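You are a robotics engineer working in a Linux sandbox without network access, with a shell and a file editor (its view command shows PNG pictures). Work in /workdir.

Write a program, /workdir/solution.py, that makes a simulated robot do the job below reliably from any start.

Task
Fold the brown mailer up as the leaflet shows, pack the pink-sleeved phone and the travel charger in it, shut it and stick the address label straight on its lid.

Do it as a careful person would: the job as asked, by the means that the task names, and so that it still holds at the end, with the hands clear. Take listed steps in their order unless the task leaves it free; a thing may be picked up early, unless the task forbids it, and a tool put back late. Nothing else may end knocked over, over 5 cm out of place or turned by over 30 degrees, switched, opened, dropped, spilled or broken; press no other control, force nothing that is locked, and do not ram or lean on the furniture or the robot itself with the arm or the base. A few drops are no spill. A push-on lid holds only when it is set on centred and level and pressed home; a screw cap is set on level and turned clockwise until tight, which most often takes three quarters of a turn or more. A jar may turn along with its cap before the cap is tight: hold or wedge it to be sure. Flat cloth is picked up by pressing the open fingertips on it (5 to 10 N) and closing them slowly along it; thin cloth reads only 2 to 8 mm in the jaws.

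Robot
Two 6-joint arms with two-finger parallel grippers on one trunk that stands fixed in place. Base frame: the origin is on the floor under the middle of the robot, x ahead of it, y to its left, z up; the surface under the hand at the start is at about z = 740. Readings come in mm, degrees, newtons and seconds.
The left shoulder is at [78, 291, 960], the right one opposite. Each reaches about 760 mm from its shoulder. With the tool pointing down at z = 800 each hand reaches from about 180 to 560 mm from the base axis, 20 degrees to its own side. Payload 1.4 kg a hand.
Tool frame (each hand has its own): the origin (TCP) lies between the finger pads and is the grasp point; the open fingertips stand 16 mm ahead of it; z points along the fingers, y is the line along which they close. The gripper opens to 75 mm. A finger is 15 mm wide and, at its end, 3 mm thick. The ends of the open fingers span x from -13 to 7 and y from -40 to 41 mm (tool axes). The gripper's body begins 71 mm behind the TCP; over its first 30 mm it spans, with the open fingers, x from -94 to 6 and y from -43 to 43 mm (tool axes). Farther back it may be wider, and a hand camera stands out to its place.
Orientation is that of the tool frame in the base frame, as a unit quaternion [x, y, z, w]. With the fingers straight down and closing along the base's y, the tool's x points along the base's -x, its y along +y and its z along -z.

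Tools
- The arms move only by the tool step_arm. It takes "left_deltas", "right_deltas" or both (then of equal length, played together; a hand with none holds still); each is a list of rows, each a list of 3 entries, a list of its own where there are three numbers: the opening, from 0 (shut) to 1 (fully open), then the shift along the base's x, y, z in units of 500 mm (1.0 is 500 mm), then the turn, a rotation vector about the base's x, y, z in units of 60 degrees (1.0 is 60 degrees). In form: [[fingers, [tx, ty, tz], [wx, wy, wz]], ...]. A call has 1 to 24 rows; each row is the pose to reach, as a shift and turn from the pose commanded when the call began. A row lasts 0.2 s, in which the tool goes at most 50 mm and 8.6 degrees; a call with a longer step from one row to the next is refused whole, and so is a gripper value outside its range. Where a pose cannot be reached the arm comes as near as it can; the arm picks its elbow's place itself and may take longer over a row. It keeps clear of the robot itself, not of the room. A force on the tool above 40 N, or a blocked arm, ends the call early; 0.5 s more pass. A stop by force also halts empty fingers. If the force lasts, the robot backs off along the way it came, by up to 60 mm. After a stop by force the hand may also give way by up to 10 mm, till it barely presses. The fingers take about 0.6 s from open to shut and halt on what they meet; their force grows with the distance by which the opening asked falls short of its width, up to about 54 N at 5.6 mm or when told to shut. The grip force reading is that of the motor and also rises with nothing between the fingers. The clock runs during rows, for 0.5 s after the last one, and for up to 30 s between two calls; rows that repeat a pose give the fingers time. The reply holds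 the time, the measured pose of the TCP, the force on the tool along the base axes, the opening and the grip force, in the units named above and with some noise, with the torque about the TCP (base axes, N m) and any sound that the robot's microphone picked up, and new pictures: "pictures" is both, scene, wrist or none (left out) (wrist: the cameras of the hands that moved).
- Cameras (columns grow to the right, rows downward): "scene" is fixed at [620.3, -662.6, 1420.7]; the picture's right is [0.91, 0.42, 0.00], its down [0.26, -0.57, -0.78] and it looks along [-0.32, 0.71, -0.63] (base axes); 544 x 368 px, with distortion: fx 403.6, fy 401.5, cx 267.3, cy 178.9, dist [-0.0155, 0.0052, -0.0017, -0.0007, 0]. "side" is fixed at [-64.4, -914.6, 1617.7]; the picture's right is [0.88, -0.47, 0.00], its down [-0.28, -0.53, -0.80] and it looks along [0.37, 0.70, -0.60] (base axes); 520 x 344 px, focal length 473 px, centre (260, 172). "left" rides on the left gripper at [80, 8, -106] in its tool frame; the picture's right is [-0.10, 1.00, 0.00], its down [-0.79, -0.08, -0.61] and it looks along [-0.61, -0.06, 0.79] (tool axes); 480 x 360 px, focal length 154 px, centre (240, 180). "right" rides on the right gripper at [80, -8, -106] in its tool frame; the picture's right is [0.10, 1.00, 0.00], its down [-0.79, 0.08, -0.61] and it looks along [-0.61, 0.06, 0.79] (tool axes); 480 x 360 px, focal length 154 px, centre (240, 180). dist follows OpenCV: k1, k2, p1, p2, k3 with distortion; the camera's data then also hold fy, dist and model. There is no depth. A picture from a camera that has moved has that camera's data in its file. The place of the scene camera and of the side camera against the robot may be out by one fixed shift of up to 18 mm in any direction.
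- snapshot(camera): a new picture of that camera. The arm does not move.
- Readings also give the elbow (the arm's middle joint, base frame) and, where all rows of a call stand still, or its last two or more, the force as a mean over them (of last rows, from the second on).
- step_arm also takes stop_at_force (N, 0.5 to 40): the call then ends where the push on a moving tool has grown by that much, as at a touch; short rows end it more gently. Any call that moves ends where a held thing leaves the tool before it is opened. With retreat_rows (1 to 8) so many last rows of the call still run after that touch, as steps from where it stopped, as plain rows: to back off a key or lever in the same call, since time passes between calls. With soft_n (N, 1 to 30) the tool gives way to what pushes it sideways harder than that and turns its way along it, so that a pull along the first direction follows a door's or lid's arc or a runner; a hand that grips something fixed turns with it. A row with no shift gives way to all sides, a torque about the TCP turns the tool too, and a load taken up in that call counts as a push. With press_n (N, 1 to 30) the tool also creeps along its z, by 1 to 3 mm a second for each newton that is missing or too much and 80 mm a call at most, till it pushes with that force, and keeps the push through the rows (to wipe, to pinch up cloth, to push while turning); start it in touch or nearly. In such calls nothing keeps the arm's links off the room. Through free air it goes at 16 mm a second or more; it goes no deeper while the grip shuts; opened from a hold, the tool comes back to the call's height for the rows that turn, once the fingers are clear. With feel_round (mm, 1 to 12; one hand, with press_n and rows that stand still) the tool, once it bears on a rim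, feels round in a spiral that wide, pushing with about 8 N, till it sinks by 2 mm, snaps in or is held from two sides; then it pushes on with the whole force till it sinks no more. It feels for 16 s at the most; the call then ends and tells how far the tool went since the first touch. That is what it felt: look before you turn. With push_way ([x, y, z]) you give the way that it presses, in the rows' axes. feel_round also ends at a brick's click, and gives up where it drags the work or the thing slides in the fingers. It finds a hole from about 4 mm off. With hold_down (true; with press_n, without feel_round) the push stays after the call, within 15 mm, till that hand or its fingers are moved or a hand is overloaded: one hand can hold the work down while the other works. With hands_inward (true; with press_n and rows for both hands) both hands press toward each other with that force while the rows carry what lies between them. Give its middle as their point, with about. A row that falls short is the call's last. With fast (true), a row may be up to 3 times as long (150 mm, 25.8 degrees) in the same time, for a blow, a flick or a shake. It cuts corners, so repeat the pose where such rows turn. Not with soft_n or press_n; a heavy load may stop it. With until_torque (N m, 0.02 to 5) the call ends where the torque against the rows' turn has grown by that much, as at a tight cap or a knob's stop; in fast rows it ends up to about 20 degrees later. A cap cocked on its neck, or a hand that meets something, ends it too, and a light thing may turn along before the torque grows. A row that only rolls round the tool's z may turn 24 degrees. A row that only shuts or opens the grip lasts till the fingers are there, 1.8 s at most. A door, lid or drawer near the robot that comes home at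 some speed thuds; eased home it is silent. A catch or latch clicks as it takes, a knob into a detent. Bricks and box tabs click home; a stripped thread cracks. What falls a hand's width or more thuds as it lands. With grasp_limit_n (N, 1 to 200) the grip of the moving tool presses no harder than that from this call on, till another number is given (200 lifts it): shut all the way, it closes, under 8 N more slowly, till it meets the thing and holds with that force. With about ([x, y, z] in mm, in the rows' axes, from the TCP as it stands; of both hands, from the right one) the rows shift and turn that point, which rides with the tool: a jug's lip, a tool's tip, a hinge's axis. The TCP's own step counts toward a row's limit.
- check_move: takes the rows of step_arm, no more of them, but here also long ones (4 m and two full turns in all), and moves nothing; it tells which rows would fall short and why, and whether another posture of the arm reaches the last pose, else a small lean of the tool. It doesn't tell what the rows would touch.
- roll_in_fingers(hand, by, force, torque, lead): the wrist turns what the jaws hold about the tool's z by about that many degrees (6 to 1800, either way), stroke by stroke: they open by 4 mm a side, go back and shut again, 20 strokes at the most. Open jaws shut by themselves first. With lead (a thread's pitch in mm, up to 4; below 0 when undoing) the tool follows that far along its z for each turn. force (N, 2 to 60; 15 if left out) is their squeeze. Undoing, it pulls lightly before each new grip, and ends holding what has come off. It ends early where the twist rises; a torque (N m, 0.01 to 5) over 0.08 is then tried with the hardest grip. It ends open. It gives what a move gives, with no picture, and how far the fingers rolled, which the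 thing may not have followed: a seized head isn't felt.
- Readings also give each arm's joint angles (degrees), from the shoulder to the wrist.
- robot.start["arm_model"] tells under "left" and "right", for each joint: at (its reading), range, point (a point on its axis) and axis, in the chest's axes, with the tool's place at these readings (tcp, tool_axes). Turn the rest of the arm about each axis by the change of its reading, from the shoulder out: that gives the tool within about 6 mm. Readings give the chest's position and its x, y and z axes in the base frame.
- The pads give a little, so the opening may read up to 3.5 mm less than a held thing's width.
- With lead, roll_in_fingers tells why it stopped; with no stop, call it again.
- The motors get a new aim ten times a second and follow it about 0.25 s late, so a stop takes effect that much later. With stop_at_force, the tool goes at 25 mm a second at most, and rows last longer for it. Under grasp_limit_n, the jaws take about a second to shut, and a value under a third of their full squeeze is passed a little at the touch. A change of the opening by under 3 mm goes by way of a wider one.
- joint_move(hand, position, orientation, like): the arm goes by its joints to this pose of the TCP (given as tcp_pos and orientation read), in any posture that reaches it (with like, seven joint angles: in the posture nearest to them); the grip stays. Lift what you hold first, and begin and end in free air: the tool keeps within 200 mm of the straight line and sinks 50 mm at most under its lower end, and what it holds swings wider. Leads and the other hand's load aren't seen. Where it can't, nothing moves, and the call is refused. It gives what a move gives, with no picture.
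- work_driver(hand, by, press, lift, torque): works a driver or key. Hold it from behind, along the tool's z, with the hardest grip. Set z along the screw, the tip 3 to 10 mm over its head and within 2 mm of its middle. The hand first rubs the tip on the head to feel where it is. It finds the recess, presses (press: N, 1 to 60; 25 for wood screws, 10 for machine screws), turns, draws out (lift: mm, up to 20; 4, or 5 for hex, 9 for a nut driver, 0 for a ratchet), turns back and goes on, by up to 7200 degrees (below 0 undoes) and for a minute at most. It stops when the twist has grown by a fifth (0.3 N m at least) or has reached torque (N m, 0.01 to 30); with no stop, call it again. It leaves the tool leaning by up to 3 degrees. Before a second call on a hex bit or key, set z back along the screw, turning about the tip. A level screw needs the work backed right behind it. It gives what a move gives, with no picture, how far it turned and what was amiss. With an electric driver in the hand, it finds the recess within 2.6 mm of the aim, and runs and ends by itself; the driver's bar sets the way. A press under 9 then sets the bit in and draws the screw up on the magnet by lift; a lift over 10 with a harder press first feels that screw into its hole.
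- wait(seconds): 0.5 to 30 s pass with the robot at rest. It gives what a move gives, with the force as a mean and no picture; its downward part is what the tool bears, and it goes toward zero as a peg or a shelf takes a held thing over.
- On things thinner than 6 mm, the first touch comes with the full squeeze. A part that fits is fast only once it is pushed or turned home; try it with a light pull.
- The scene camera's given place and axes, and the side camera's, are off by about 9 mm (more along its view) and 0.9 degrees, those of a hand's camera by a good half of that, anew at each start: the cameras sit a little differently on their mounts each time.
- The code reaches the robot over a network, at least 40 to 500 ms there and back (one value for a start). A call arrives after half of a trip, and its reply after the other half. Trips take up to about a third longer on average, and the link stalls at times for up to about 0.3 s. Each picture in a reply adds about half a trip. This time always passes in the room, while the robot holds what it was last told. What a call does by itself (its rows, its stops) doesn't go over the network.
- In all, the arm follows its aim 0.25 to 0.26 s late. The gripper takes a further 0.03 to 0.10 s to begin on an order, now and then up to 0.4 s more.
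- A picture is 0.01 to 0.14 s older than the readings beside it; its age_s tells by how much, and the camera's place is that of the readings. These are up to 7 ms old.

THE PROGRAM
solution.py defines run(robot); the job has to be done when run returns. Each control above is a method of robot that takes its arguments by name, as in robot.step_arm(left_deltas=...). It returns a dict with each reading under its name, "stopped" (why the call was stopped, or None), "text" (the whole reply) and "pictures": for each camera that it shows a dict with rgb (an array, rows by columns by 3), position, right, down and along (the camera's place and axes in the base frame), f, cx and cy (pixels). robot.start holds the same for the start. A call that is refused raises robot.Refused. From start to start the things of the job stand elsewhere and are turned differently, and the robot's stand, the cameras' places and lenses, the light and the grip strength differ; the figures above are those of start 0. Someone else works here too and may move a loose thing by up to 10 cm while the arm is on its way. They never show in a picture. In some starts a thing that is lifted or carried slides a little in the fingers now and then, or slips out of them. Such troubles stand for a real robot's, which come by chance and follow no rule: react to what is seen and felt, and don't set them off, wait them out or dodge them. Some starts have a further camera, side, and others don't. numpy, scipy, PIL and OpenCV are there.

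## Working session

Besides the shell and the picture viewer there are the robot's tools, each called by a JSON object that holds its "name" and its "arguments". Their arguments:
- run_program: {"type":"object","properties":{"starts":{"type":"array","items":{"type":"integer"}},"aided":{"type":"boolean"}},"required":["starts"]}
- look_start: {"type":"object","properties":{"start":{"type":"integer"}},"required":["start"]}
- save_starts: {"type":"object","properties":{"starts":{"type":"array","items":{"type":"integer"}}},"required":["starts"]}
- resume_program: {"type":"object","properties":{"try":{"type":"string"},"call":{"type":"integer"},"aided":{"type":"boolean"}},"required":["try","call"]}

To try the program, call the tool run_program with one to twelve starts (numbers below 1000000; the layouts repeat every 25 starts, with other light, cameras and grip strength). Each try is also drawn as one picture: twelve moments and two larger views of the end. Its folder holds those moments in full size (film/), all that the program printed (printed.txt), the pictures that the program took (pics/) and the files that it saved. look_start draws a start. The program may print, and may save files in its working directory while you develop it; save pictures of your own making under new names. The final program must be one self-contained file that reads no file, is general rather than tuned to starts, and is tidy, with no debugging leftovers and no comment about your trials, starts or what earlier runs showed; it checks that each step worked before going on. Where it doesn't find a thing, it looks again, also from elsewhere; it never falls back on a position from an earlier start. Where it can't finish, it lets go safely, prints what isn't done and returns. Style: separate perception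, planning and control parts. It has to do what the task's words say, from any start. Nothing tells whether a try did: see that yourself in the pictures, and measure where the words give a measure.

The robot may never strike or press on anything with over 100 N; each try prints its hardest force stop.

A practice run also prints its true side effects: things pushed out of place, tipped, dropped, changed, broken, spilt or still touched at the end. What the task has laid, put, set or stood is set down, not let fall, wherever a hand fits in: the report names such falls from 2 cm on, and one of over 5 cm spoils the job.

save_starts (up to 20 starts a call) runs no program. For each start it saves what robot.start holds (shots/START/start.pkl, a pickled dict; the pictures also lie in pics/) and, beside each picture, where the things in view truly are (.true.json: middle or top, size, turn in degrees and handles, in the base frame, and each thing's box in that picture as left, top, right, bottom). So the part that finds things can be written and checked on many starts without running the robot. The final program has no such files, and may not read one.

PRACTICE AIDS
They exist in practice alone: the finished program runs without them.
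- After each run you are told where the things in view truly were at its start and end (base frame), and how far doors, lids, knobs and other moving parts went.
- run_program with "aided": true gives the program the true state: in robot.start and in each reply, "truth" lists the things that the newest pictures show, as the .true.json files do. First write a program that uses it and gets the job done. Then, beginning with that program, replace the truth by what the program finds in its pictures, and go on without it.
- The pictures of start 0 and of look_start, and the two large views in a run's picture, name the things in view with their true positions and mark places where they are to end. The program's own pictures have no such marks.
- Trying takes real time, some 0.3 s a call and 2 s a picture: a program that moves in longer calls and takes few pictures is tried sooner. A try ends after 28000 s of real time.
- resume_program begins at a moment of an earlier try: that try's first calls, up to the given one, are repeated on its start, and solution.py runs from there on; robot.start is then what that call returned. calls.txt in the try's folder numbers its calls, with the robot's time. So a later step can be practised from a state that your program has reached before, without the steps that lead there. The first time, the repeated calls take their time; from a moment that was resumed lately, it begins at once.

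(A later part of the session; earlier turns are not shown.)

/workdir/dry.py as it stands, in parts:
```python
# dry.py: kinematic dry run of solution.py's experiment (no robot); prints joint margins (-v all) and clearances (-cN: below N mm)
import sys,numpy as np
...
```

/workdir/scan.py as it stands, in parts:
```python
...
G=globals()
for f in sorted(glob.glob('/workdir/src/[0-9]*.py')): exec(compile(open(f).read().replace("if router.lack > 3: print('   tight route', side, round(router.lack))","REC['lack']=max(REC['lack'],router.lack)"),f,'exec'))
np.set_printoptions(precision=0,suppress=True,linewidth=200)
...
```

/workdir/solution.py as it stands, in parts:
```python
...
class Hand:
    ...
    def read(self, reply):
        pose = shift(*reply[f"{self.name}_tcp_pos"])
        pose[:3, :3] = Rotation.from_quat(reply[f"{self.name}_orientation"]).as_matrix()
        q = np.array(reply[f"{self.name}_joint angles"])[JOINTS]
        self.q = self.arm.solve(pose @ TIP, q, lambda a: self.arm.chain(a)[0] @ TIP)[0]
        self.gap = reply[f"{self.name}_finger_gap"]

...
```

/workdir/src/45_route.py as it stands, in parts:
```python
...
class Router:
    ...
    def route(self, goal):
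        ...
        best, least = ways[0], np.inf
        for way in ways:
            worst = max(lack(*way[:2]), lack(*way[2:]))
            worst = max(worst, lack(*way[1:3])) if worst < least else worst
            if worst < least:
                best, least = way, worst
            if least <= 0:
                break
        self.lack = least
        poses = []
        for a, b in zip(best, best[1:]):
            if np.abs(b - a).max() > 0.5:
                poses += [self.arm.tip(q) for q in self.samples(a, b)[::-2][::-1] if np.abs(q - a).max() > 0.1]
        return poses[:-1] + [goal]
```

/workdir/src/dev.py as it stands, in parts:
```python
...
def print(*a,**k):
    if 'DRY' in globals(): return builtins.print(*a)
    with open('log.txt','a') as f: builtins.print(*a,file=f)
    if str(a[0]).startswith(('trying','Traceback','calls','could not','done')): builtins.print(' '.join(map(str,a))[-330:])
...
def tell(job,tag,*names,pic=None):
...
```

```bash
cd /workdir && cat src/20_see.py
```

```text
# ============================================================================ perception

MAT_TINT = np.array([-0.52, -0.16])     # log(R/G), log(B/G) once grey is neutral
CARD_TINT = np.array([0.17, -0.26])
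PINK_TINT = np.array([0.36, 0.05])
SEEN_FINGERTIPS = np.array([[6.9, -39.2, 16.0], [6.9, 39.2, 16.0]])    # open gripper, tool frame
CELL = 4.0                              # the table is mapped on a grid of this pitch
GRID = np.stack(np.meshgrid(np.arange(100, 900, CELL), np.arange(-760, 760, CELL), indexing="ij"), -1)


def ramp(values, zero, one):
    return np.clip((values - zero) / (one - zero), 0, 1).astype(np.float32)


class View:
    """One picture with its camera's pose, and how much each pixel looks like each material."""

    def __init__(self, name, picture):
        self.name = name
        self.rgb = np.ascontiguousarray(picture["rgb"])
        self.height, self.width = self.rgb.shape[:2]
        self.focal = np.array([picture["f"], picture.get("fy", picture["f"])], float)
        self.centre = np.array([picture["cx"], picture["cy"]], float) - 0.5
        self.dist = np.array(picture.get("dist", np.zeros(5)), float)
        self.pose = shift(*picture["position"])
        axes = np.column_stack([picture["right"], picture["down"], picture["along"]])
        self.pose[:3, :3] = Rotation.from_matrix(axes).as_matrix()
        self.pivot = self.pose[:3, 3].copy()
        self.slack = np.array([12.0] * 3 + [0.9] * 3)
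        self._classify()

    def _classify(self):
        smooth = cv2.GaussianBlur(self.rgb.astype(np.float32), (0, 0), 0.7) + 2
        tint = np.log(smooth[..., [0, 2]] / smooth[..., 1:2])
        green = (tint[..., 0] < -0.4) & (np.abs(tint[..., 1] + 0.15) < 0.2) & (smooth[..., 1] > 45)
        seen = green.sum() > 1500
        self.tint = tint - (np.median(tint[green], axis=0) - MAT_TINT if seen else (-0.05, 0.0))
        self.light = smooth[..., 1] / (np.percentile(smooth[..., 1][green], 70) if seen else 125.0)
        self.red = self.rgb[..., 0].astype(np.float32)
        self.card = ramp(np.linalg.norm(self.tint - CARD_TINT, axis=-1), 0.24, 0.12)
        self.pink = ramp(np.linalg.norm((self.tint - PINK_TINT) * (0.8, 1.2), axis=-1), 0.22, 0.11)
        self.mat = ramp(self.tint[..., 0], -0.17, -0.33) * ramp(self.tint[..., 1], 0.1, 0.0)
        grey = ramp(np.linalg.norm(self.tint, axis=-1), 0.2, 0.1)
        self.white = grey * ramp(self.light, 0.6, 0.9)
        self.dark = ramp(self.light, 0.95, 0.75) * ramp(self.tint[..., 1], -0.06, 0.02) * ramp(self.tint[..., 0], 0.2, 0.1)
        self.backdrop = np.maximum(self.mat, self.white)

    def pixels(self, local):
        xy = local[..., :2] / np.maximum(local[..., 2:], 1e-3)
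        if self.dist.any():
            k1, k2, p1, p2, k3 = self.dist
            x, y = np.moveaxis(np.clip(xy, -1.5, 1.5), -1, 0)
            r2 = x * x + y * y
            gain = 1 + r2 * (k1 + r2 * (k2 + r2 * k3))
            xy = np.stack([x * gain + 2 * p1 * x * y + p2 * (r2 + 2 * x * x),
                           y * gain + p1 * (r2 + 2 * y * y) + 2 * p2 * x * y], -1)
        return xy * self.focal + self.centre

    def project(self, points, pose=None):
        return self.pixels(apply(inv(self.pose if pose is None else pose), points))

    def sees(self, points, margin=2):
        local = apply(inv(self.pose), points)
        px = self.pixels(local)
        return (local[..., 2] > 10) & (px >= margin).all(-1) & (px < np.array([self.width, self.height]) - margin - 1).all(-1)

    def sample(self, image, pixels):
        pixels = np.clip(pixels, -1e4, 1e4).astype(np.float32)
        grid = pixels if pixels.ndim == 3 else pixels[None]
        values = cv2.remap(image.astype(np.float32), grid[..., 0], grid[..., 1], cv2.INTER_LINEAR)
        return values if pixels.ndim == 3 else values[0]

    def from_above(self, image, height=0.0):
        """The image laid on the table's grid, as if all that it shows were at this height."""
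        points = np.dstack([GRID, np.full(GRID.shape[:2], TABLE_Z + height)])
        return self.sample(image, self.project(points)) * self.sees(points)

    def fill(self, mask, polygon, value=1):
        """Paint a polygon given in space, cut off at the camera."""
        local = apply(inv(self.pose), polygon)
        kept = []
        for a, b in zip(local, np.roll(local, -1, axis=0)):
            if a[2] > 8:
                kept.append(a)
            if (a[2] > 8) != (b[2] > 8):
                kept.append(a + (b - a) * (8 - a[2]) / (b[2] - a[2]))
        if len(kept) > 2:
            cv2.fillPoly(mask, [np.round(self.pixels(np.array(kept)) * 16).astype(np.int32)], value, shift=4)

    def cover(self, mailer):
        """Mask of the pixels where the model puts card."""
        mask = np.zeros((self.height, self.width), np.uint8)
        for name, frame in mailer.frames().items():
            self.fill(mask, apply(frame, PANELS[name].outline))
            for hole in PANELS[name].holes:
                self.fill(mask, apply(frame, hole), 0)
        return mask


class Contour:
    """Points of a model's silhouette in one view, matched to the picture's edges."""

    def __init__(self, view, model, reach):
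        self.view, self.parts, pixels, normals = view, [], [], []
        frames = model.frames()
        for name, local, outward, along in self.rim(model):
            points = apply(frames[name], local)
            px = view.project(points)
            normal = unit(view.project(points + along) - px)[:, ::-1] * (1, -1)
            normal *= np.sign(np.sum(normal * (view.project(points + outward) - px), -1, keepdims=True))
            keep = view.sees(points) & self.exposed(px, normal)
            self.parts.append((name, local[keep]))
            pixels.append(px[keep])
            normals.append(normal[keep])
        self.normals = np.vstack(normals)
        self.edges, self.found = self._search(np.vstack(pixels), reach)

    def exposed(self, pixels, normals):
        return True

    def _search(self, pixels, reach):
        view, count = self.view, len(pixels)
        if count == 0:
            return pixels, np.zeros(0, bool)
        steps = np.arange(-reach - 4, reach + 5)
        line = pixels[:, None] + steps[None, :, None] * self.normals[:, None]
        inside, outside = view.sample(self.inside, line), view.sample(self.outside, line)
        score = (inside[:, 1:-7] + inside[:, 2:-6]) / 2 * np.maximum(outside[:, 6:-2], outside[:, 8:])
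        steps = steps[4:-4]
        best = np.argmax(score * (1 - 0.4 * np.abs(steps) / reach), axis=1)
        found = score[np.arange(count), best] > 0.55
        fine = steps[best][:, None] + np.arange(-3, 3.01, 0.25)
        red = view.sample(view.red, pixels[:, None] + fine[..., None] * self.normals[:, None])
        drop = np.abs(red[:, 4:] - red[:, :-4])
        weight = np.maximum(drop - 0.7 * drop.max(1, keepdims=True), 0) + 1e-6
        offset = np.sum(weight * fine[:, 2:-2], 1) / weight.sum(1)
        return pixels + offset[:, None] * self.normals, found

    def points(self, frames):
        return np.vstack([apply(frames[name], local) for name, local in self.parts])

    def gaps(self, frames, pose):
        """Distance in pixels from each matched model point to its edge."""
        return np.sum((self.view.project(self.points(frames), pose) - self.edges) * self.normals, -1)[self.found]


class MailerContour(Contour):
    def rim(self, mailer):
        view = self.view
        self.inside, self.outside, self.cover = view.card, view.backdrop, view.cover(mailer)
        for name, frame in mailer.frames().items():
            panel = PANELS[name]
            outward = panel.normals @ frame[:3, :3].T
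            to_camera = unit(view.pose[:3, 3] - apply(frame, panel.points))
            lit_rim = (np.sum(to_camera * outward, -1) > 0) & (outward[:, 2] > 0.5)
            face = np.sign(to_camera @ frame[:3, 2]) * np.where(lit_rim, -1, 1)
            yield name, panel.points + np.outer(face, (0, 0, CARD / 2)), outward, np.cross(frame[:3, 2], outward)

    def exposed(self, pixels, normals):
        return self.view.sample(self.cover, pixels + 2.2 * normals) < 0.3


class ThingContour(Contour):
    """The rim of a thing's top face, which is brighter than its sides."""

    def rim(self, thing):
        view, pose = self.view, thing.pose
        length, width, height = thing.kind.size
        corners = rectangle(length, width) + (0, 0, height)
        within = apply(pose, np.linspace(corners, np.roll(corners, -1, axis=0), 10).reshape(-1, 3) * (0.7, 0.7, 1))
        level = np.percentile(view.sample(view.red, view.project(within)), 65)
        bright = ramp(cv2.GaussianBlur(view.red, (0, 0), 0.8), 0.66 * level, 0.8 * level + 1)
        self.inside, self.outside = bright * getattr(view, thing.kind.colour), np.maximum(1 - bright, view.card)
        for a, b in zip(corners, np.roll(corners, -1, axis=0)):
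            along = pose[:3, :3] @ unit(b - a)
            yield "body", np.linspace(a + 7 * unit(b - a), b - 7 * unit(b - a), 20), np.cross(along, (0, 0, 1)), along


class Fit:
    """Adjusts a model's place, its folds and the cameras' poses till the model lies on the pictures.

    place_slack, fold_slack and each view's slack are the expected errors of the starting values.
    """

    def __init__(self, views, model, place_slack=(5, 5, 2), fold_slack=None, reaches=(20, 12, 7, 4, 3)):
        self.views, self.start = views, model
        self.names = list(fold_slack or {})
        self.poses = [view.pose for view in views]
        self.slack = np.concatenate([place_slack, [fold_slack[n] for n in self.names]] + [v.slack for v in views])
        self.slack = np.maximum(self.slack, 1e-3)
        state = np.zeros(len(self.slack))
        contour = MailerContour if isinstance(model, Mailer) else ThingContour
        for reach in reaches:
            self._adopt(state)
            self.contours = [contour(view, self.model, reach) for view in views]
            state = self._improve(state, max(0.6, reach / 5))
        self._adopt(state)
        gaps = self._gaps(state)
        self.inliers = int(np.sum(np.abs(gaps) < 1.5))
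        self.share = self.inliers / max(len(gaps), 1)
        self.found = self.inliers / max(sum(len(c.found) for c in self.contours), 1)
        self.fold_doubt = dict(zip(self.names, self.doubt[3:]))

    def _unpack(self, state):
        model = self.start.copy()
        model.place += state[:3]
        for name, change in zip(self.names, state[3:]):
            model.folds[name] += change
        errors = state[3 + len(self.names):].reshape(-1, 6)
        return model, [nudge(e, v.pivot) @ pose for e, v, pose in zip(errors, self.views, self.poses)]

    def _adopt(self, state):
        self.model, poses = self._unpack(state)
        for view, pose in zip(self.views, poses):
            view.pose = pose

    def _gaps(self, state):
        model, poses = self._unpack(state)
        frames = model.frames()
        return np.concatenate([c.gaps(frames, pose) for c, pose in zip(self.contours, poses)])

    def _improve(self, state, scale):
        gaps = self._gaps(state)
        slope = np.column_stack([(self._gaps(state + step) - gaps) / 0.05 for step in 0.05 * np.eye(len(state))])
        change = np.zeros(len(state))
        for width in scale * np.array([4, 3, 2, 1.5, 1, 1]):
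            weight = 1 / (1 + ((gaps + slope @ change) / width) ** 2) ** 2 / (2.5 * scale) ** 2
            hessian = slope.T @ (slope * weight[:, None]) + np.diag(self.slack ** -2)
            change = -np.linalg.solve(hessian, slope.T @ (weight * gaps) + state / self.slack ** 2)
        self.covariance = np.linalg.inv(hessian)
        self.doubt = np.sqrt(np.diag(self.covariance))
        return state + change


def hidden(eye, points, frames):
    """Which of the points lie behind a panel."""
    behind = np.zeros(len(points), bool)
    for name, frame in frames.items():
        a, b = apply(inv(frame), eye), apply(inv(frame), points)
        crossing = (a[2] * b[:, 2] < 0) & (np.abs(b[:, 2]) > CARD / 2)
        behind[crossing] |= PANELS[name].covers(a + (b[crossing] - a) * (a[2] / (a[2] - b[crossing, 2:])))
    return behind


def likeness(view, mailer):
    """How well the picture shows the mailer so folded: its edges where they belong, and card nowhere else."""
    frames, eye = mailer.frames(), view.pose[:3, 3]
    points, along = [], []
    for name, frame in frames.items():
        free = PANELS[name].points[:, 1] > 0.1
        points.append(apply(frame, PANELS[name].points[free]))
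        along.append(np.cross(frame[:3, 2], PANELS[name].normals[free] @ frame[:3, :3].T))
    points, along = np.vstack(points), np.vstack(along)
    keep = view.sees(points, 4) & ~hidden(eye, points, frames)
    if not keep.any():
        return 0.0
    px = view.project(points[keep])
    tangent = view.project(points[keep] + along[keep]) - px
    scale = np.linalg.norm(points[keep] - eye, axis=1) / view.focal[0]
    line = px[:, None] + np.arange(-2, 2.1, 1)[:, None] * (unit(tangent)[:, None, ::-1] * (1, -1))
    shade = np.log(view.sample(view.red, line) + 8)
    edges = ramp(np.abs(shade[:, 2:] - shade[:, :-2]).max(1), 0.04, 0.2) - 0.45
    edges *= view.sample(view.card, line).max(1) * np.minimum(np.linalg.norm(tangent, axis=1) * scale, 1)
    area = np.sum(view.cover(mailer) * (view.card - view.backdrop))
    return float(edges.sum() + area * np.sum((eye - mailer.pose[:3, 3]) ** 2) / view.focal[0] ** 2 / 120)


def read_fold(views, mailer, choices):
    """The mailer with that one of these sets of folds which fits the pictures best."""
    return max((mailer.copy(folds) for folds in choices), key=lambda trial: sum(likeness(view, trial) for view in views))


def read_mailer(views, mailer, choices):
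    """Fit of the mailer near where it is thought to be, with the best of each list of folds."""
    for _ in range(3):
        slack = {name: 5 for name, angle in mailer.folds.items() if angle and name[0] not in ("top", "inner")}
        fit = Fit(views, mailer, (12, 12, 5), slack)
        mailer = Mailer(fit.model.place, mailer.folds)
        read = fit.model
        for folds in choices:
            read = read_fold(views, read, [{}] + folds)
        changes = {name: angle for name, angle in read.folds.items() if abs(angle - fit.model.folds[name]) > 9}
        if not changes:
            break
        mailer = mailer.copy(changes)
    return fit


def cells(points):
    """Row and column of points on the table's grid."""
    return np.clip(np.round((np.asarray(points)[..., :2] - GRID[0, 0]) / CELL).astype(int), 0, np.array(GRID.shape[:2]) - 1)


def paint(polygons, mask=None, origin=GRID[0, 0]):
    mask = np.zeros(GRID.shape[:2], np.float32) if mask is None else mask
    for polygon in polygons:
        cv2.fillPoly(mask, [np.round((polygon[:, 1::-1] - origin[::-1]) / CELL * 16).astype(np.int32)], 1, shift=4)
    return mask


def stencil(polygons, yaw, ring=0):
    """Weights that average over these polygons, turned by yaw, less the average over a ring of cells round them."""
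    half = int(np.linalg.norm(np.vstack(polygons), axis=1).max() / CELL) + ring + 2
    mask = paint([apply(rz(yaw), p) for p in polygons], np.zeros((2 * half + 1,) * 2, np.float32), np.full(2, -half * CELL))
    if not ring:
        return mask / mask.sum()
    around = cv2.dilate(mask, cv2.getStructuringElement(cv2.MORPH_ELLIPSE, (2 * ring + 1,) * 2)) - mask
    return mask / mask.sum() - around / around.sum()


def match(layers, yaws, allowed=True):
    """The place (x, y, yaw) at which the layers' stencils cover most of their images, and that score.

    A layer is (image on the table's grid, polygons, width of the ring round them).
    """
    best = (None, -np.inf)
    for yaw in yaws:
        score = sum(cv2.filter2D(image, -1, stencil(polygons, yaw, ring), borderType=cv2.BORDER_CONSTANT)
                    for image, polygons, ring in layers) * allowed
        cell = np.unravel_index(score.argmax(), score.shape)
        if score[cell] > best[1]:
            best = (np.array([*GRID[cell], yaw]), float(score[cell]))
    return best


def find_mailer(view, mailer, yaws=range(-180, 180, 6)):
    """Fit of the mailer, folded as given, wherever it lies in this view, or None."""
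    eye = view.pose[:3, 3]
    shadows = [apply(inv(mailer.pose), eye + (outline - eye) * (TABLE_Z - eye[2]) / (outline[:, 2:] - eye[2]))
               for outline in mailer.outlines()]
    place, _ = match([(view.from_above(view.card - view.mat), shadows, 5)], yaws)
    fit = Fit([view], Mailer(place, mailer.folds), (25, 25, 8), reaches=(12, 7, 4, 3, 3))
    return fit if fit.inliers > 50 and fit.share > 0.7 else None


def align(view, blank, reaches=(24, 16, 10, 6, 4, 3, 3)):
    """Correct a view's pose by the flat blank in it; returns the covariance of that pose, or None."""
    start = view.pose
    if view.name in HANDS:
        view.slack = np.array([10.0] * 3 + [4.0] * 3)
    for tilt in ((0, 0, 0), (5, 0, 0), (-5, 0, 0), (0, 5, 0), (0, -5, 0)):
        view.pose = start @ turn(tilt)
        fit = Fit([view], blank, (0, 0, 0), reaches=reaches)
        if fit.inliers > 70 and fit.share > 0.93 and fit.found > 0.45:
            return fit.covariance[3:, 3:]
    view.pose = start
    return None


def find_thing(view, kind):
    """Fit of the phone, the charger or the label on its feeder wherever it lies in this view, or None."""
    height = kind.foot + kind.size[2]
    body = [rectangle(*kind.size[:2])]
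    if kind is LABEL:
        feeder = [rectangle(20, 100, side * 48, FEEDER_BEHIND) for side in (-1, 1)] + [rectangle(110, 50, 0, 72)]
        layers = [(view.from_above(view.white, height), body, 3), (view.from_above(view.dark, height), feeder, 0)]
    else:
        layers = [(view.from_above(getattr(view, kind.colour) - view.mat, height), body, 4)]
    place, score = match(layers, range(-180, 180 if kind is LABEL else 0, 10), GRID[..., 0] < 720)
    fit = Fit([view], Thing(kind, place), (12, 12, 8), reaches=(8, 5, 3, 3))
    fit.score = score #dev
    return fit if score > (0.8 if kind is PHONE else 1.2) and fit.inliers > 50 else None


def shows(view, thing):
    """Whether the view shows a thing's colour where its top would be."""
    length, width, height = thing.kind.size
    points = [(x * length, y * width, height) for x in np.linspace(-0.4, 0.4, 7) for y in np.linspace(-0.1, 0.4, 7)]
    return view.sample(getattr(view, thing.kind.colour), view.project(apply(thing.pose, points))).mean() > 0.45


def find_fingertips(views):
    """Pixels of both open fingertips: the dark spikes that stay put while the scene behind changes."""
    top, left, zoom = 120, 170, 6
    grey = np.median([view.rgb[top:top + 80, left:left + 140].mean(-1) for view in views], axis=0)
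    large = cv2.resize(grey.astype(np.float32), None, fx=zoom, fy=zoom, interpolation=cv2.INTER_CUBIC)
    dark = large < (np.percentile(grey[55:], 8) + np.median(grey[:25])) / 2
    labels = cv2.connectedComponents(dark.astype(np.uint8))[1]
    tips = []
    for half in np.split(labels[-1], 2):
        rows, columns = np.nonzero(labels == np.bincount(half[half > 0], minlength=1).argmax())
        end = rows < rows.min() + 1.5 * zoom
        tips.append(((columns[end].mean() + 0.5) / zoom - 0.5 + left, rows.min() / zoom - 0.5 + top))
    return np.array(tips)


class Table:
    """Where the table is clear: its near edge, and each cell's distance from all that must stay put."""

    def __init__(self, views, blank, goods):
        mat = np.max([view.from_above(view.mat) * (np.linalg.norm(GRID - view.pose[:2, 3], axis=-1) < 1.8 * (view.pose[2, 3] - TABLE_Z))
                      for view in views], axis=0) > 0.6
        ahead = mat[:, np.abs(GRID[0, :, 1]) < 280]
        self.edge = float(np.percentile(GRID[ahead.argmax(0), 0, 0], 35))
        loose = cv2.dilate(paint(blank.outlines() + [thing.outline() for thing in goods]), np.ones((9, 9))) > 0
        clear = (mat | loose | (GRID[..., 0] < self.edge + 16)) & (GRID[..., 0] > STAND_FRONT)
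        clear = cv2.medianBlur(clear.astype(np.uint8), 5)
        self.room = cv2.distanceTransform(clear, cv2.DIST_L2, 5) * CELL

    def room_at(self, points):
        return self.room[tuple(np.moveaxis(cells(points), -1, 0))]
```

```bash
cd /workdir && cat > mk.py <<'E'
import sys,glob,pickle,zlib,base64,re
# mk.py EXP [RUN CP]: build solution.py from the modules, the dev harness and an experiment
src=''.join(open(f).read() for f in sorted(glob.glob('src/[0-9]*.py')))
if sys.argv[1]!='final':
    st,n='',0
    if len(sys.argv)>2:
        r=sys.argv[2].split('_');d=sorted(glob.glob(f'runs/{int(r[0]):03d}_*{"start"+r[1] if r[1:] else ""}'))[0];b=open(f'{d}/cp_{sys.argv[3]}.pkl','rb').read();st=base64.b64encode(zlib.compress(b)).decode();n=pickle.loads(b)['n'];print('resume',d[5:],n)
    src+=open('src/dev.py').read()+f'\nSTATE="{st}"\nN0={n}\n'+open(f'src/{sys.argv[1]}.py').read()
else:
    src=''.join(l for l in src.splitlines(True) if not l.rstrip().endswith('#dev') and not l.strip().startswith('tell('))
    src=re.sub(r'\n{4,}','\n\n\n',src)
compile(src,'solution.py','exec');open('solution.py','w').write(src)
E
sed -i 's/        self.lack = least$/        self.lack = least #dev/' src/45_route.py
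python3 mk.py final && wc solution.py && ls runs | tail -8 && grep -n -A60 "== fold the side" runs/073_start5/log.txt | cut -c1-220 | head -70; cat t43.py
```

```text
  2115  12731 104630 solution.py
071_start7
072_start12
072_start3
072_start7
073_start11
073_start2
073_start20
073_start5
109:== fold the side walls t=647
110-pinch l[-45.2 -61.5 46.3] e[-0.2 2.8 -0.6] F[0.1 -0.7 0.8] g2 | 407,60,742 -87 t0 fw=88 lbe=90 bw=85
111-FIT#270 [391. 105.9 -90.9] in595 sh0.96 fo0.77 d[-13. -1.1 0.1] fw=79(85)
112-edge l[-195.7 -7. 4.4] e[1.7 -3.4 1.9] F[4. 0.4 -3.4] g45 | 404,107,741 -91 t0 fw=85
113-lifted l[-152.9 -9.3 87.8] e[8.9 -5.1 -2.1] F[1.9 -0.5 -0.2] g44 | low=37 lwt=12 liw=11
114-up l[-143. -8.9 87.4] e[3.9 -3.4 1.2] F[0.7 0.4 0.1] g75 | low=78 lwt=7 liw=6
115-over l[-106. -18.5 84.1] e[-1.7 -2.2 -1.9] F[1.9 0.1 -1.2] g75 | lfe=90 low=90 lwt=20 liw=13
116-level l[-82. -18.9 38.8] e[-1.9 -1.8 -1.6] F[1.1 0.2 -2.8] g75 | lwt=86
117-astride l[-76.5 -22.4 31. ] e[2.8 2.6 2.1] F[0.2 0. -2.2] g42 | lwt=96 liw=36
118-near l[-86.1 -20.8 21.8] e[3. 4.4 4. ] F[0.1 0.2 -2. ] g26 | lwt=98 liw=58
119-eased l[-93.9 -45.5 3.7] e[ 0.9 -22.5 -19.3] F[-2.2 -2.3 -2.3] g11 | fw=82 lwt=70 liw=110
120-p5 l[-96.1 -12. 61.9] e[0.1 -4. 0.8] F[-0.2 0.8 -6.1] g0 | lfe=88 low=51 lwt=53 liw=65
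121-p18 l[-91.9 -11.7 60.2] e[4.3 -3.7 -0.9] F[-0.7 0.4 -18.1] g0 | lfe=96 low=55 lwt=51 liw=67
122-FIT#301 [391.2 105. -90.7] in610 sh0.95 fo0.81 d[-12.8 -2. 0.3] fw=78(83) low=52(52) lwt=52(51) liw=65(64)
123-up l[-139.9 -8.5 87.5] e[6.9 -3. 1.3] F[-0.6 -0.7 1.1] g75 | lfe=90 low=52 liw=64
124-over l[-99.5 -22.3 83.6] e[4.8 -6. -2.4] F[-0.3 -0.4 0.4] g75 | 
125-level l[-92.8 -20.7 31.4] e[-12.7 -3.6 -8.9] F[1.4 -1.1 3.2] g75 | fw=85 low=5 lwt=87 liw=88
126-astride l[-77.4 -23.5 29.6] e[2. 1.5 0.8] F[0. -0.2 -1.2] g42 | lfe=96 low=17 lwt=74 lbe=96
127-near l[-83.7 -24.5 19. ] e[5.4 0.7 1.2] F[-0.4 0.2 -0.5] g26 | lwt=76 liw=95
128-eased l[-97.6 -45. 6. ] e[-2.8 -22. -17. ] F[-1.4 -1.8 -4.7] g11 | lfe=83 fw=82 low=0 lwt=82 liw=102 lbe=90
129-p5 l[-97.8 -18.8 52.2] e[-1.6 -10.8 -8.9] F[0. -0.3 -1.4] g0 | lfe=87 fw=81 low=14 liw=100
130-FIT#324 [390.5 104.7 -90.5] in502 sh0.94 fo0.68 d[-13.5 -2.3 0.5] low=18(14) lwt=0(82) liw=0(100)
131-pinch l[-43.7 -60.2 46.5] e[1.3 4.9 -0.2] F[-0.3 -0.8 1.1] g2 | 401,105,742 -91 t0 lfe=90 fw=88 lwt=54 liw=64 lid=1
132-FIT#331 [389.8 107.3 -90.7] in512 sh0.95 fo0.66 d[-13.2 -1.7 0.3] fw=79(85) low=18(14) lwt=0(54) liw=0(64)
133-up l[-139.4 -8.4 88.5] e[7.4 -2.9 2.2] F[-0.5 -0.3 0.8] g73 | 403,109,741 -91 t0 fw=85 bw=82
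134-over l[-98.9 -23.3 85. ] e[5.4 -7. -1. ] F[-0.1 0. 0.2] g73 | 
135-level l[-79.2 -22.7 37.9] e[0.9 -5.6 -2.4] F[-0.3 -0.1 -1.1] g73 | rwt=1 low=4 lwt=75 liw=94
136-astride l[-77.4 -23.2 29.4] e[2. 1.8 0.6] F[0.2 0.1 -1.4] g42 | lfe=92 low=14 lwt=74 liw=88
137-near l[-83.7 -23.8 18.4] e[5.4 1.4 0.5] F[-0.6 -0.1 0.4] g26 | lwt=76 liw=95 lbe=92
138-eased l[-96.7 -45.4 5.9] e[-1.9 -22.4 -17.1] F[-1.4 -1.7 -4.7] g10 | lfe=85 fw=82 low=0 lwt=82 liw=102 lbe=90
139-p5 l[-98.5 -18.6 52.5] e[-2.3 -10.6 -8.6] F[0. -0.5 -0.7] g0 | lfe=88 low=13 liw=100
140-FIT#354 [389.8 107.8 -90.6] in519 sh0.91 fo0.67 d[-13.2 -1.2 0.4] low=17(13) lwt=0(82) liw=0(100)
141-pinch l[-43.1 -60.1 46.3] e[1.9 4.7 -0.6] F[-0.4 -1. 1.6] g2 | 400,108,742 -91 t0 lfe=90 fw=89 lwt=54 liw=64
142-FIT#361 [388.7 106.7 -90.9] in502 sh0.95 fo0.65 d[-13.3 -2.3 0.1] fw=79(85) lwt=0(54) liw=0(64)
143-pinch l[-43.8 -62.8 46.5] e[1.2 2.3 -0.3] F[-0.2 -0.4 0.7] g2 | 397,108,742 -91 t0 bw=80
144-FIT#368 [389.1 107.2 -90.5] in462 sh0.96 fo0.62 d[-13.9 -1.8 0.5] fw=80(85) low=19(13) lwt=0(54) liw=0(64)
145-up l[-140.4 -7.3 88.5] e[6.5 -1.9 2.2] F[-0.2 -0.2 0.3] g75 | 403,109,741 -91 t0 fw=85
146-over l[-99.1 -21.7 83.8] e[5.2 -5.4 -2.2] F[-0.4 -0.3 0.5] g75 | 
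147-level l[-78.9 -23.3 38.5] e[1.3 -6.3 -1.9] F[-0.4 0.2 -0.6] g75 | low=4 lwt=76 liw=93
148-astride l[-77.4 -22. 29.7] e[2. 3. 0.8] F[0.2 -0.2 -1.2] g41 | lfe=92 low=14 lwt=73 liw=88
149-near l[-83.5 -22.7 19.4] e[5.6 2.5 1.6] F[-0.4 0.1 -0.5] g27 | lwt=76 liw=95
150-eased l[-99. -50. 3.3] e[-4.2 -27. -19.7] F[-1.5 -1.8 -2.8] g11 | lfe=84 fw=76 low=2 lwt=53 liw=64
151-p5 l[-96.7 -15.8 52.9] e[-0.5 -7.8 -8.2] F[-0.2 -0.7 -0.8] g0 | 403,109,741 -90 t0 fw=79 low=12 lwt=50 liw=61
152-FIT#389 [388.8 107.4 -90.3] in488 sh0.92 fo0.62 d[-14.2 -1.6 -0.3] low=45(12) lwt=0(50) liw=0(61)
153-could not fold the side walls: the card did not stay folded in 4 tries
154-pinch l[-43.8 -59.8 46.3] e[1.2 4.5 -0.6] F[-0.3 -1. 1.5] g3 | 400,108,742 -90 t0 fw=89 bw=78
155-FIT#405 [387.4 108.5 -90.5] in493 sh0.96 fo0.64 d[-14.6 -0.5 0.5] fw=80(85) low=45(13) lwt=0(50) liw=0(61)
156-pinch l[-43.6 -60.2 45.6] e[1.4 4.1 -1.3] F[-0.4 -1.1 2. ] g2 | 399,108,742 -90 t0 
157-FIT#412 [387.7 108.2 -90.1] in483 sh0.95 fo0.62 d[-14.3 -0.8 -0.1] fw=80(85) low=45(13) lwt=0(50) liw=0(61)
158-up l[-140. -9. 88.] e[6.8 -3.6 1.8] F[-0.2 -0.1 0.2] g73 | 402,109,741 -90 t0 fw=85
159-over l[-99.3 -22. 84.1] e[5. -5.7 -1.9] F[-0.5 -0.5 0.8] g73 | 
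160-level l[-80. -22.9 37.2] e[0.1 -5.8 -3.2] F[-0.1 -0.2 -1.1] g73 | lfe=86 low=2 lwt=75 liw=94
161-astride l[-77.6 -22. 28.9] e[1.8 3. 0. ] F[0.1 -0.7 -0.2] g42 | lfe=90 low=13 liw=88
162-near l[-83.6 -24. 18. ] e[5.4 1.2 0.2] F[-0.4 -0. 0.4] g26 | lwt=77 liw=96
163-eased l[-95.1 -43.9 6. ] e[-0.3 -20.9 -17. ] F[-1.8 -2. -4. ] g10 | lfe=84 fw=81 low=0 lwt=82 liw=102
164-p5 l[-98. -17.2 52.5] e[-1.8 -9.2 -8.6] F[-0. -0.6 -0.1] g0 | lfe=87 low=13 liw=100
165-FIT#433 [389. 107.1 -90.3] in527 sh0.91 fo0.70 d[-13. -1.9 -0.3] low=95(13) lwt=90(82) liw=90(100)
166-pinch l[-43.7 -60.5 46.1] e[1.3 4.7 -0.6] F[-0.4 -1.2 1.7] g2 | 400,107,742 -90 t0 lfe=90 fw=88 lwt=54 liw=64
167-FIT#440 [388.2 106.9 -90.4] in481 sh0.96 fo0.64 d[-13.8 -2.1 -0.4] fw=80(85) lfe=85(90) low=94(13) lwt=90(54) liw=90(64)
168-pinch l[-43.7 -59.9 46.5] e[1.3 4.7 -0.4] F[-0.3 -1.1 1.5] g2 | 399,108,742 -91 t0 
169-FIT#447 [388.5 107.1 -90.4] in485 sh0.97 fo0.65 d[-13.5 -1.9 -0.4] fw=80(85) lfe=85(90) low=94(13) lwt=90(54) liw=90(64)
exec(open('dv.py').read())
import sys
def tabs(r,s):
    T={};last=None
    for e in rlog(r,s):
        o=e['o']
        for t in o.get('truth') or []: T[t['name']]=t
        if e['f']!='step_arm' or e['tag'] not in ('near','astride','eased'): continue
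        for sd in HANDS:
            a,p,q=[T.get(f'brown mailer {sd} {n}',{}).get('now',0) for n in ('outer wall','wall top','inner wall')]
            if a+p+q>235 and e['tag']=='near' and o[sd+'_finger_gap']>3: print(r,s,e['n'],sd[0],'u%.2f z%.2f'%(98.2+58.1*cosd(a)+6.8*cosd(a+p)+59*cosd(a+p+q),1.5+58.1*sind(a)+6.8*sind(a+p)+59*sind(a+p+q)),a,p,q,'gap',o[sd+'_finger_gap'],o[sd+'_grip_force'],'F',o[sd+'_force'],'fw bw',T['brown mailer front wall']['now'],T['brown mailer back wall']['now'],'click' in o['text'],bool(o['stopped']))
if __name__=='__main__':
  for a in sys.argv[1:]: tabs(*map(int,a.split('_')))
```

```bash
cd /workdir && grep -n -A40 "== fold the side" runs/073_start11/log.txt | cut -c1-220 | head -50; for s in 2 5 11 20; do echo S$s; python3 t43.py 73_$s; done
```

```text
106:== fold the side walls t=668
107-pinch l[-47.7 -59.5 45.9] e[-2.7 -0.8 -1.7] F[0.2 -0.3 1.3] g2 | 390,119,741 -80 t0 lbe=90 bw=82
108-FIT#269 [397.2 164.6 -90.2] in570 sh0.98 fo0.79 d[ 2.2 0.6 -0.2]
109-edge l[-199.7 -4.5 3.9] e[-2.4 -0.8 1.4] F[4.5 0.1 -3.2] g45 | 395,164,741 -90 t0 bw=80
110-lifted l[-154.2 -7.5 86.7] e[7.6 -3.2 -3.2] F[2.2 -0.8 0.4] g44 | liw=12 lwt=12 low=37
111-up l[-142.8 -9. 86.8] e[4.1 -3.6 0.5] F[0.9 0.1 -0.7] g73 | liw=6 lwt=7 low=78
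112-over l[-106.2 -18.4 83.9] e[-1.9 -2.1 -2.1] F[1.6 -0.2 0. ] g73 | liw=13 lwt=20 low=90
113-level l[-78.4 -19.6 39.2] e[1.8 -2.6 -1.2] F[-0.5 -0. -0.4] g73 | liw=43 lwt=58 lbe=92
114-astride l[-78. -20.3 30.7] e[1.4 4.7 1.9] F[0.2 -0.2 -1.8] g41 | liw=59 lwt=75 lbe=94
115-near l[-86.7 -20.4 20.8] e[2.4 4.8 2.9] F[0.2 -0.2 -1.3] g29 | liw=85 lwt=72 low=88 lbe=89 bw=82
116-  #288 step_arm stopped in row 2 (left hand): the held thing left the tool; the commanded pose is now the measured one
117-  #289 step_arm stopped in row 8 (right hand): the arm was blocked; the commanded pose is now the measured one
118-trying again: stopped in row 8 (right hand): the arm was blocked; the commanded pose is now the measured one
119-FIT#301 [384.1 157.6 -86.4] in386 sh0.89 fo0.53 d[2.1 0.6 0.6] fw=86(81) low=53(51) lwt=52(39) liw=65(62) rfe=90(76)
120-pinch l[-44.4 -58.5 45.6] e[0.6 0.9 -1.9] F[-0.3 -0.5 2.2] g2 | 382,157,741 -87 t0 liw=62 lwt=39 low=51 bw=80 rfe=76
121-FIT#308 [395.1 167.1 -90.2] in409 sh0.91 fo0.57 d[ 2.1 -0.9 -0.2] lwt=52(39) rfe=90(76)
122-up l[-140.1 -9.2 87.7] e[6.7 -3.8 1.4] F[0.4 0. -0.8] g75 | 393,168,741 -90 t0 
123-over l[-99.3 -22.9 85. ] e[5. -6.6 -1. ] F[0.5 0.1 -0.6] g75 | 
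124-level l[-92.5 -19.1 32.2] e[-12.3 -2. -8.1] F[2. -0.5 1.5] g75 | liw=104 lwt=68 low=4 lbe=86 bw=82
125-astride l[-78.1 -19.5 30. ] e[1.2 5.5 1.2] F[0.2 -0.5 -1. ] g42 | liw=100 lwt=60 low=19 lbe=93 lfe=93
126-near l[-83.9 -20.4 18.6] e[5.2 4.8 0.8] F[-0.4 -0.7 0.8] g26 | liw=108 lwt=63
127-eased l[-96.2 -51.6 4.3] e[-1.4 -28.6 -18.7] F[-0.4 -0.9 -3.8] g10 | liw=62 lwt=39 low=12 lbe=90 lfe=87 fw=76
128-p5 l[-96.5 -14.3 52.4] e[-0.3 -6.3 -8.7] F[0.4 -0.7 0.3] g0 | low=18 fw=77
129-FIT#330 [394.4 168.2 -90.1] in334 sh0.91 fo0.46 d[ 1.4 0.2 -0.1] fw=84(78) low=20(18) lwt=0(39) liw=0(62) rfe=90(76)
130-up l[-140.2 -9.4 87.8] e[6.7 -3.9 1.5] F[0.1 0.3 -0. ] g73 | 
131-over l[-99.6 -22.3 85. ] e[4.7 -6. -1. ] F[0.4 0.2 -0.4] g73 | liw=64
132-level l[-79.2 -21.5 37.8] e[0.9 -4.4 -2.6] F[0. 0.1 -1.3] g73 | liw=108 lwt=63 low=9
133-astride l[-77.8 -18.4 30.7] e[1.5 6.6 1.8] F[0.1 -0.7 -1. ] g42 | liw=99 lwt=60 low=18 lbe=92 lfe=92
134-near l[-84.1 -20.2 19.7] e[5. 5. 1.9] F[-0.5 -0.6 0.1] g26 | liw=108 lwt=62
135-eased l[-94.7 -50.1 3.8] e[ 0.1 -27.1 -19.2] F[-0.8 -1.1 -2.8] g11 | liw=62 lwt=39 low=7 lbe=90 lfe=86
136-p5 l[-95.7 -16.2 52.5] e[0.5 -8.2 -8.6] F[0.1 -0.4 0. ] g0 | low=18
137-FIT#351 [394.8 169. -90.2] in352 sh0.93 fo0.48 d[ 2.8 1. -0.2] low=16(18) lwt=0(39) liw=0(62) rfe=90(76)
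138-up l[-140.3 -8.5 88.1] e[6.6 -3. 1.8] F[0.4 0.1 -0.9] g73 | fw=80
139-over l[-99.6 -21.8 87.2] e[4.7 -5.5 1.2] F[1. 0.7 -1.9] g73 | 
140-level l[-79.2 -20.9 39. ] e[1. -3.9 -1.4] F[-0. 0.1 -1.2] g73 | liw=106 lwt=62 low=6
141-astride l[-77.7 -18.1 30.7] e[1.6 6.9 1.8] F[0.1 -0.6 -1.2] g42 | liw=99 low=18 lfe=91
142-near l[-84.1 -23.1 18.6] e[5. 2.1 0.8] F[-0.5 -0.3 0.3] g26 | liw=109
143-eased l[-95.9 -51.2 4.4] e[-1.1 -28.2 -18.6] F[-0.5 -0.9 -3.8] g10 | 392,168,741 -90 t0 liw=62 lwt=39 low=12 lfe=85 fw=76
144-p5 l[-96.6 -15.8 52.4] e[-0.4 -7.8 -8.7] F[0.3 -0.4 0.5] g0 | low=18 fw=78
145-FIT#374 [394.5 168.6 -90. ] in345 sh0.91 fo0.47 d[2.5 0.6 0. ] fw=83(79) lfe=89(85) low=21(18) lwt=0(39) liw=0(62) rfe=90(76)
146-could not fold the side walls: the card did not stay folded in 4 tries
S2
73 2 228 l u91.94 z2.98 90.1 69.4 110.7 gap 8.5 51.0 F [0.5, -0.3, 0.2] fw bw 86.2 86.2 False False
73 2 229 l u91.88 z1.57 89.6 82.2 98.2 gap 10.3 0.8 F [2.0, -1.0, 5.3] fw bw 86.2 86.2 True False
73 2 259 r u91.84 z3.01 90.1 69.1 110.9 gap 8.5 43.9 F [0.0, -1.1, -0.9] fw bw 86.1 86.2 False False
73 2 260 r u91.89 z2.20 89.7 76.7 103.6 gap 10.3 0.9 F [2.0, 1.0, 7.0] fw bw 86.1 86.2 False False
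S5
73 5 289 l u91.86 z3.06 90.0 68.8 111.2 gap 8.7 39.4 F [0.0, -0.6, -1.6] fw bw 85.2 85.8 False False
73 5 290 l u91.72 z2.97 90.0 69.6 110.3 gap 11.0 0.7 F [3.2, -1.6, 4.1] fw bw 81.9 85.7 False False
73 5 476 r u79.79 z6.83 90.0 46.6 120.2 gap 15.5 7.4 F [-2.5, -1.3, -0.3] fw bw 84.4 76.3 False True
73 5 477 r u89.11 z4.69 90.5 53.4 123.1 gap 9.9 21.1 F [0.8, -0.6, 0.6] fw bw 84.5 76.3 False False
73 5 478 r u86.14 z4.81 90.2 55.0 118.7 gap 23.8 0.4 F [-0.3, 1.6, 0.3] fw bw 84.5 76.3 False True
73 5 479 r u85.35 z4.94 90.2 54.7 118.2 gap 23.8 0.2 F [0.5, 0.9, 0.8] fw bw 82.4 81.3 False False
73 5 480 r u82.97 z5.42 90.0 53.9 116.6 gap 26.5 0.7 F [-0.2, 0.3, 0.4] fw bw 82.4 81.3 False False
73 5 481 r u82.77 z5.46 90.0 53.8 116.5 gap 26.4 0.1 F [0.0, 0.4, -0.2] fw bw 81.2 81.3 False False
73 5 482 r u74.75 z8.04 89.3 51.2 110.8 gap 26.5 0.8 F [1.7, 2.7, -0.7] fw bw 81.2 81.3 False False
73 5 483 r u74.68 z8.07 89.4 50.7 111.2 gap 26.5 0.8 F [0.2, 1.3, -0.4] fw bw 81.2 81.3 False False
73 5 484 r u74.54 z8.21 89.4 49.9 111.8 gap 26.5 1.3 F [-0.7, -0.9, -0.5] fw bw 81.1 81.3 False False
73 5 487 r u73.67 z8.55 89.3 50.0 110.8 gap 26.5 1.0 F [-0.7, 0.2, 0.6] fw bw 81.1 81.1 False False
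73 5 488 r u72.74 z9.06 89.4 48.2 111.5 gap 26.0 1.9 F [0.4, -0.6, -1.0] fw bw 80.3 80.4 False False
73 5 492 r u72.64 z9.10 89.4 48.2 111.4 gap 26.0 1.7 F [0.5, 0.0, -1.1] fw bw 80.3 80.4 False False
73 5 494 r u72.64 z9.10 89.4 48.2 111.4 gap 26.0 2.0 F [-0.4, -0.5, -1.2] fw bw 80.3 80.4 False False
73 5 496 r u72.64 z9.10 89.4 48.2 111.4 gap 26.0 2.2 F [-0.5, 0.4, -1.1] fw bw 80.3 80.4 False False
73 5 498 r u72.64 z9.10 89.4 48.2 111.4 gap 26.0 1.6 F [0.3, 0.7, -0.8] fw bw 80.3 80.4 False False
S11
73 11 288 l u81.89 z4.24 89.2 68.0 102.2 gap 17.5 0.2 F [-1.7, -0.7, 1.0] fw bw 88.7 82.1 False True
73 11 289 l u91.91 z3.17 90.3 67.5 112.5 gap 8.7 43.0 F [0.8, 0.1, -1.0] fw bw 88.6 82.4 False True
73 11 290 l u77.52 z5.86 89.0 63.4 102.2 gap 26.7 0.3 F [-0.5, 0.2, 1.2] fw bw 88.6 82.4 False False
73 11 291 l u76.26 z6.30 88.9 63.1 101.2 gap 26.7 0.6 F [0.1, -0.1, 0.5] fw bw 84.2 82.4 False False
73 11 445 r u78.31 z5.21 89.9 64.3 102.2 gap 17.2 2.5 F [-2.0, -3.7, 0.5] fw bw 81.4 80.9 False True
73 11 446 r u91.79 z3.60 90.3 63.5 116.2 gap 8.5 35.1 F [0.2, 0.9, 1.0] fw bw 81.9 80.9 False False
73 11 447 r u91.80 z3.41 90.1 65.5 114.3 gap 10.8 0.0 F [-0.2, 0.5, 12.7] fw bw 82.2 80.9 False False
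S20
73 20 256 l u91.88 z3.11 90.0 68.3 111.7 gap 8.4 39.7 F [1.5, -0.5, 0.0] fw bw 84.8 85.7 False False
73 20 257 l u91.89 z2.20 89.7 76.7 103.6 gap 10.7 0.7 F [0.7, -0.4, 5.1] fw bw 83.8 85.7 False False
73 20 290 r u91.84 z3.00 90.1 69.2 110.8 gap 8.7 38.9 F [0.8, 0.1, -1.6] fw bw 84.9 85.7 False False
73 20 291 r u91.81 z2.63 89.8 72.8 107.3 gap 10.2 0.2 F [0.5, 1.8, 5.9] fw bw 84.9 85.7 False False
```

```bash
cd /workdir && grep -h -B2 -A1 "held thing\|blocked" runs/07[0-3]*/log.txt | cut -c1-200 | head -90; cat tb.py; sed -n 1,40p dv.py
```

```text
astride l[-77.6 -20.8 31.7] e[1.8 4.2 2.9] F[0.5 -0.1 -2.2] g44 | lwt=98 liw=31
near l[-86.6 -20.5 23.9] e[2.5 4.7 6. ] F[0.8 0.1 -2.6] g24 | liw=59
  #326 step_arm stopped in row 2 (left hand): the held thing left the tool; the commanded pose is now the measured one
  #328 step_arm heard: click, click
--
over r[109.4 -15.3 83.2] e[5.1 0.9 -2.8] F[-2.4 -0.1 -0.5] g75 | rlw=20 rwt=18 riw=13 row=90 rfe=90
level r[81.2 -15.2 41. ] e[1.1 1.8 0.6] F[-0.3 -0.4 -1.4] g75 | rwt=82
  #383 step_arm stopped in row 8 (right hand): the held thing left the tool; the commanded pose is now the measured one
astride r[77.8 -21.5 32.5] e[-1.5 3.5 3.7] F[-0.2 -0.2 -2.3] g42 | 410,-13,741 -89 t0 rwt=86 riw=45
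near r[87.1 -22.7 21.7] e[-2. 2.5 3.8] F[-0.3 -0.2 -1.5] g26 | rwt=91 riw=66 row=89
  #386 step_arm stopped in row 2 (right hand): the held thing left the tool; the commanded pose is now the measured one
  #388 step_arm heard: click, click
--
astride l[-78.5 -20.2 30.7] e[0.8 4.8 1.8] F[0.7 -0.2 -1.7] g41 | lwt=97 liw=36
near l[-86.9 -20. 22.6] e[2.2 5.2 4.8] F[1. 0.3 -2.5] g26 | lwt=98 liw=58 fw=86
  #258 step_arm stopped in row 2 (left hand): the held thing left the tool; the commanded pose is now the measured one
eased l[-97.4 -38.5 2.6] e[-2.6 -15.5 -20.4] F[-2.5 -2.1 -3.8] g11 | 407,28,741 -90 t0 lwt=74 liw=106
--
round 143/154 ff 8.8 lag 9 r[76.3 21.4 35. ] e[-1.7 4.7 8. ] F[-0.7 -4.5 -9.9] g0 | lbe=-10 rbe=-11
round 145/155 ff 11.2 lag 9 r[76.2 19.8 34.1] e[-1.8 3.6 7.8] F[-0.3 -5.5 -12.5] g0 | lbe=-16 bw=144 rbe=-17
  #185 step_arm stopped in row 2 (right hand): the arm was blocked; the commanded pose is now the measured one
trying again: stopped in row 2 (right hand): the arm was blocked; the commanded pose is now the measured one
FIT#197 [ 349.2 166.6 -115.6] in501 sh0.91 fo0.72 d[ 1.2 -0.4 -0.6] bw=82(83) lbe=0(-6)
--
astride l[-78. -20.3 30.7] e[1.4 4.7 1.9] F[0.2 -0.2 -1.8] g41 | liw=59 lwt=75 lbe=94
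near l[-86.7 -20.4 20.8] e[2.4 4.8 2.9] F[0.2 -0.2 -1.3] g29 | liw=85 lwt=72 low=88 lbe=89 bw=82
  #288 step_arm stopped in row 2 (left hand): the held thing left the tool; the commanded pose is now the measured one
  #289 step_arm stopped in row 8 (right hand): the arm was blocked; the commanded pose is now the measured one
trying again: stopped in row 8 (right hand): the arm was blocked; the commanded pose is now the measured one
FIT#301 [384.1 157.6 -86.4] in386 sh0.89 fo0.53 d[2.1 0.6 0.6] fw=86(81) low=53(51) lwt=52(39) liw=65(62) rfe=90(76)
--
astride r[78.6 -18.1 32.8] e[-0.8 6.9 4. ] F[-0.5 -0.8 -1.8] g40 | rfe=94 row=90 rwt=69 riw=67 rbe=94
near r[87. -19.2 30.9] e[-2.1 6. 13.1] F[-1.2 0.2 -3.8] g25 | rwt=67 riw=89
  #445 step_arm stopped in row 2 (right hand): the held thing left the tool; the commanded pose is now the measured one
eased r[95.6 -28.3 5.2] e[ 0.8 -5.3 -17.8] F[1.4 -0.7 -9.8] g11 | fw=82 rfe=90 riw=114 rbe=90
--
level r[77.7 -16.5 42.8] e[-2.4 0.5 2.5] F[-0.3 0.2 -2.4] g75 | rfe=98 rwt=65 riw=27 rbe=99
astride r[77.3 -18.3 33.3] e[-2.1 6.7 4.5] F[-0.7 -0.6 -2.2] g40 | rfe=90 rwt=58 riw=76 rbe=94
  #474 step_arm stopped in row 5 (right hand): the held thing left the tool; the commanded pose is now the measured one
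near r[85.5 -17.9 27.7] e[-3.6 7.3 9.8] F[-0.9 -0.1 -3. ] g25 | rwt=53 riw=104 rbe=91
  #476 step_arm stopped in row 2 (right hand): the held thing left the tool; the commanded pose is now the measured one
  #478 step_arm stopped in row 14 (right hand): the force on the tool passed its limit at 40 N (the readings are from after the stop); the commanded pose is now the measured one
import pickle,sys,numpy as np
np.set_printoptions(precision=0,suppress=True)
L=pickle.load(open(f'runs/{int(sys.argv[1]):03d}_start{sys.argv[2]}/log.pkl','rb'));names=sys.argv[5:] or ['brown mailer']
for e in L:
    o=e['o']
    if int(sys.argv[3])<=e['n']<=int(sys.argv[4]) and 'left_tcp_pos' in o and e['f']!='snapshot':
        print(e['n'],e['f'][:4],e['tag'],np.array(o['left_tcp_pos']),np.array(o['left_force']),round(o['left_finger_gap']),np.array(o['right_tcp_pos']),np.array(o['right_force']),round(o['right_finger_gap']),[(np.array(t['centre']),t.get('yaw',t.get('now'))) for t in o.get('truth') or [] if t['name'] in names])
import pickle,glob
for f in ['00_head','10_model','20_see','30_arm','40_plan','45_route']: exec(open(f'/workdir/src/{f}.py').read())
np.set_printoptions(precision=1,suppress=True,linewidth=200)
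def rlog(n,s=None): return pickle.load(open(sorted(glob.glob(f'/workdir/runs/{n:03d}_start{"*" if s is None else s}'))[0]+'/log.pkl','rb'))
def tool(o,h):
    T=shift(*o[h+'_tcp_pos']);T[:3,:3]=Rotation.from_quat(o[h+'_orientation']).as_matrix();return T
def draw(view,mailer,con=None,k=2):
    I=cv2.resize((255*(view.rgb[...,::-1]/255.)**.75).astype(np.uint8),None,fx=k,fy=k,interpolation=cv2.INTER_CUBIC)
    P=lambda p:tuple(np.round(((p+.5)*k-.5)*8).astype(int).tolist())
    for ol in mailer.outlines():
        for a,b in zip(ol,np.roll(ol,-1,0)):
            pts=a+(b-a)*np.linspace(0,1,12)[:,None];ok=view.sees(pts,-100);px=view.project(pts[ok])
            for p,q in zip(px,px[1:]): cv2.line(I,P(p),P(q),(255,80,0),1,cv2.LINE_AA,3)
    if con is not None:
        for p in con.edges[con.found]: cv2.circle(I,P(p),10,(0,0,255),-1,cv2.LINE_AA,3)
    return I[::-1,::-1].copy() if view.name in HANDS else I
def sheet(ims,cols,f='/workdir/v/a.png'):
    h=max(i.shape[0] for i in ims);w=max(i.shape[1] for i in ims)
    ims=[np.pad(i,((0,h-i.shape[0]),(0,w-i.shape[1]),(0,0))) for i in ims]
    while len(ims)%cols: ims.append(ims[0]*0)
    cv2.imwrite(f,np.vstack([np.hstack(ims[k:k+cols]) for k in range(0,len(ims),cols)]))
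def views(n,s=None,cam=None):
    "all snapshots of a run as (call, View, reply)"
    for e in rlog(n,s):
        if 'left_tcp_pos' in e['o']: last=e['o']
        if e['f']=='snapshot':
            for c,p in e['o']['pictures'].items():
                if cam in (None,c):
                    V=View(c,p)
                    if c in HANDS: V.pivot=np.array(last[c+'_tcp_pos'])
                    yield e['n'],V,{**last,**e['o']}
def calibrated(n,s,count=9):
    "views of a run with poses calibrated against the true blank"
    L=rlog(n,s);st=L[0]['o'];b=[t for t in st['truth'] if t['name']=='brown mailer'][0];M=Mailer((*b['centre'][:2],b['yaw']));out=[]
    for h in HANDS:
        H=Hand(h,st);S=[];Vs=list(views(n,s,h))
        for k,V,o in Vs:
            H.read(o);V.read,V.q=V.pose,H.q;V.pose=H.arm.camera(H.q,V.read)
            if len(S)<count:
                c=align(V,M)
```

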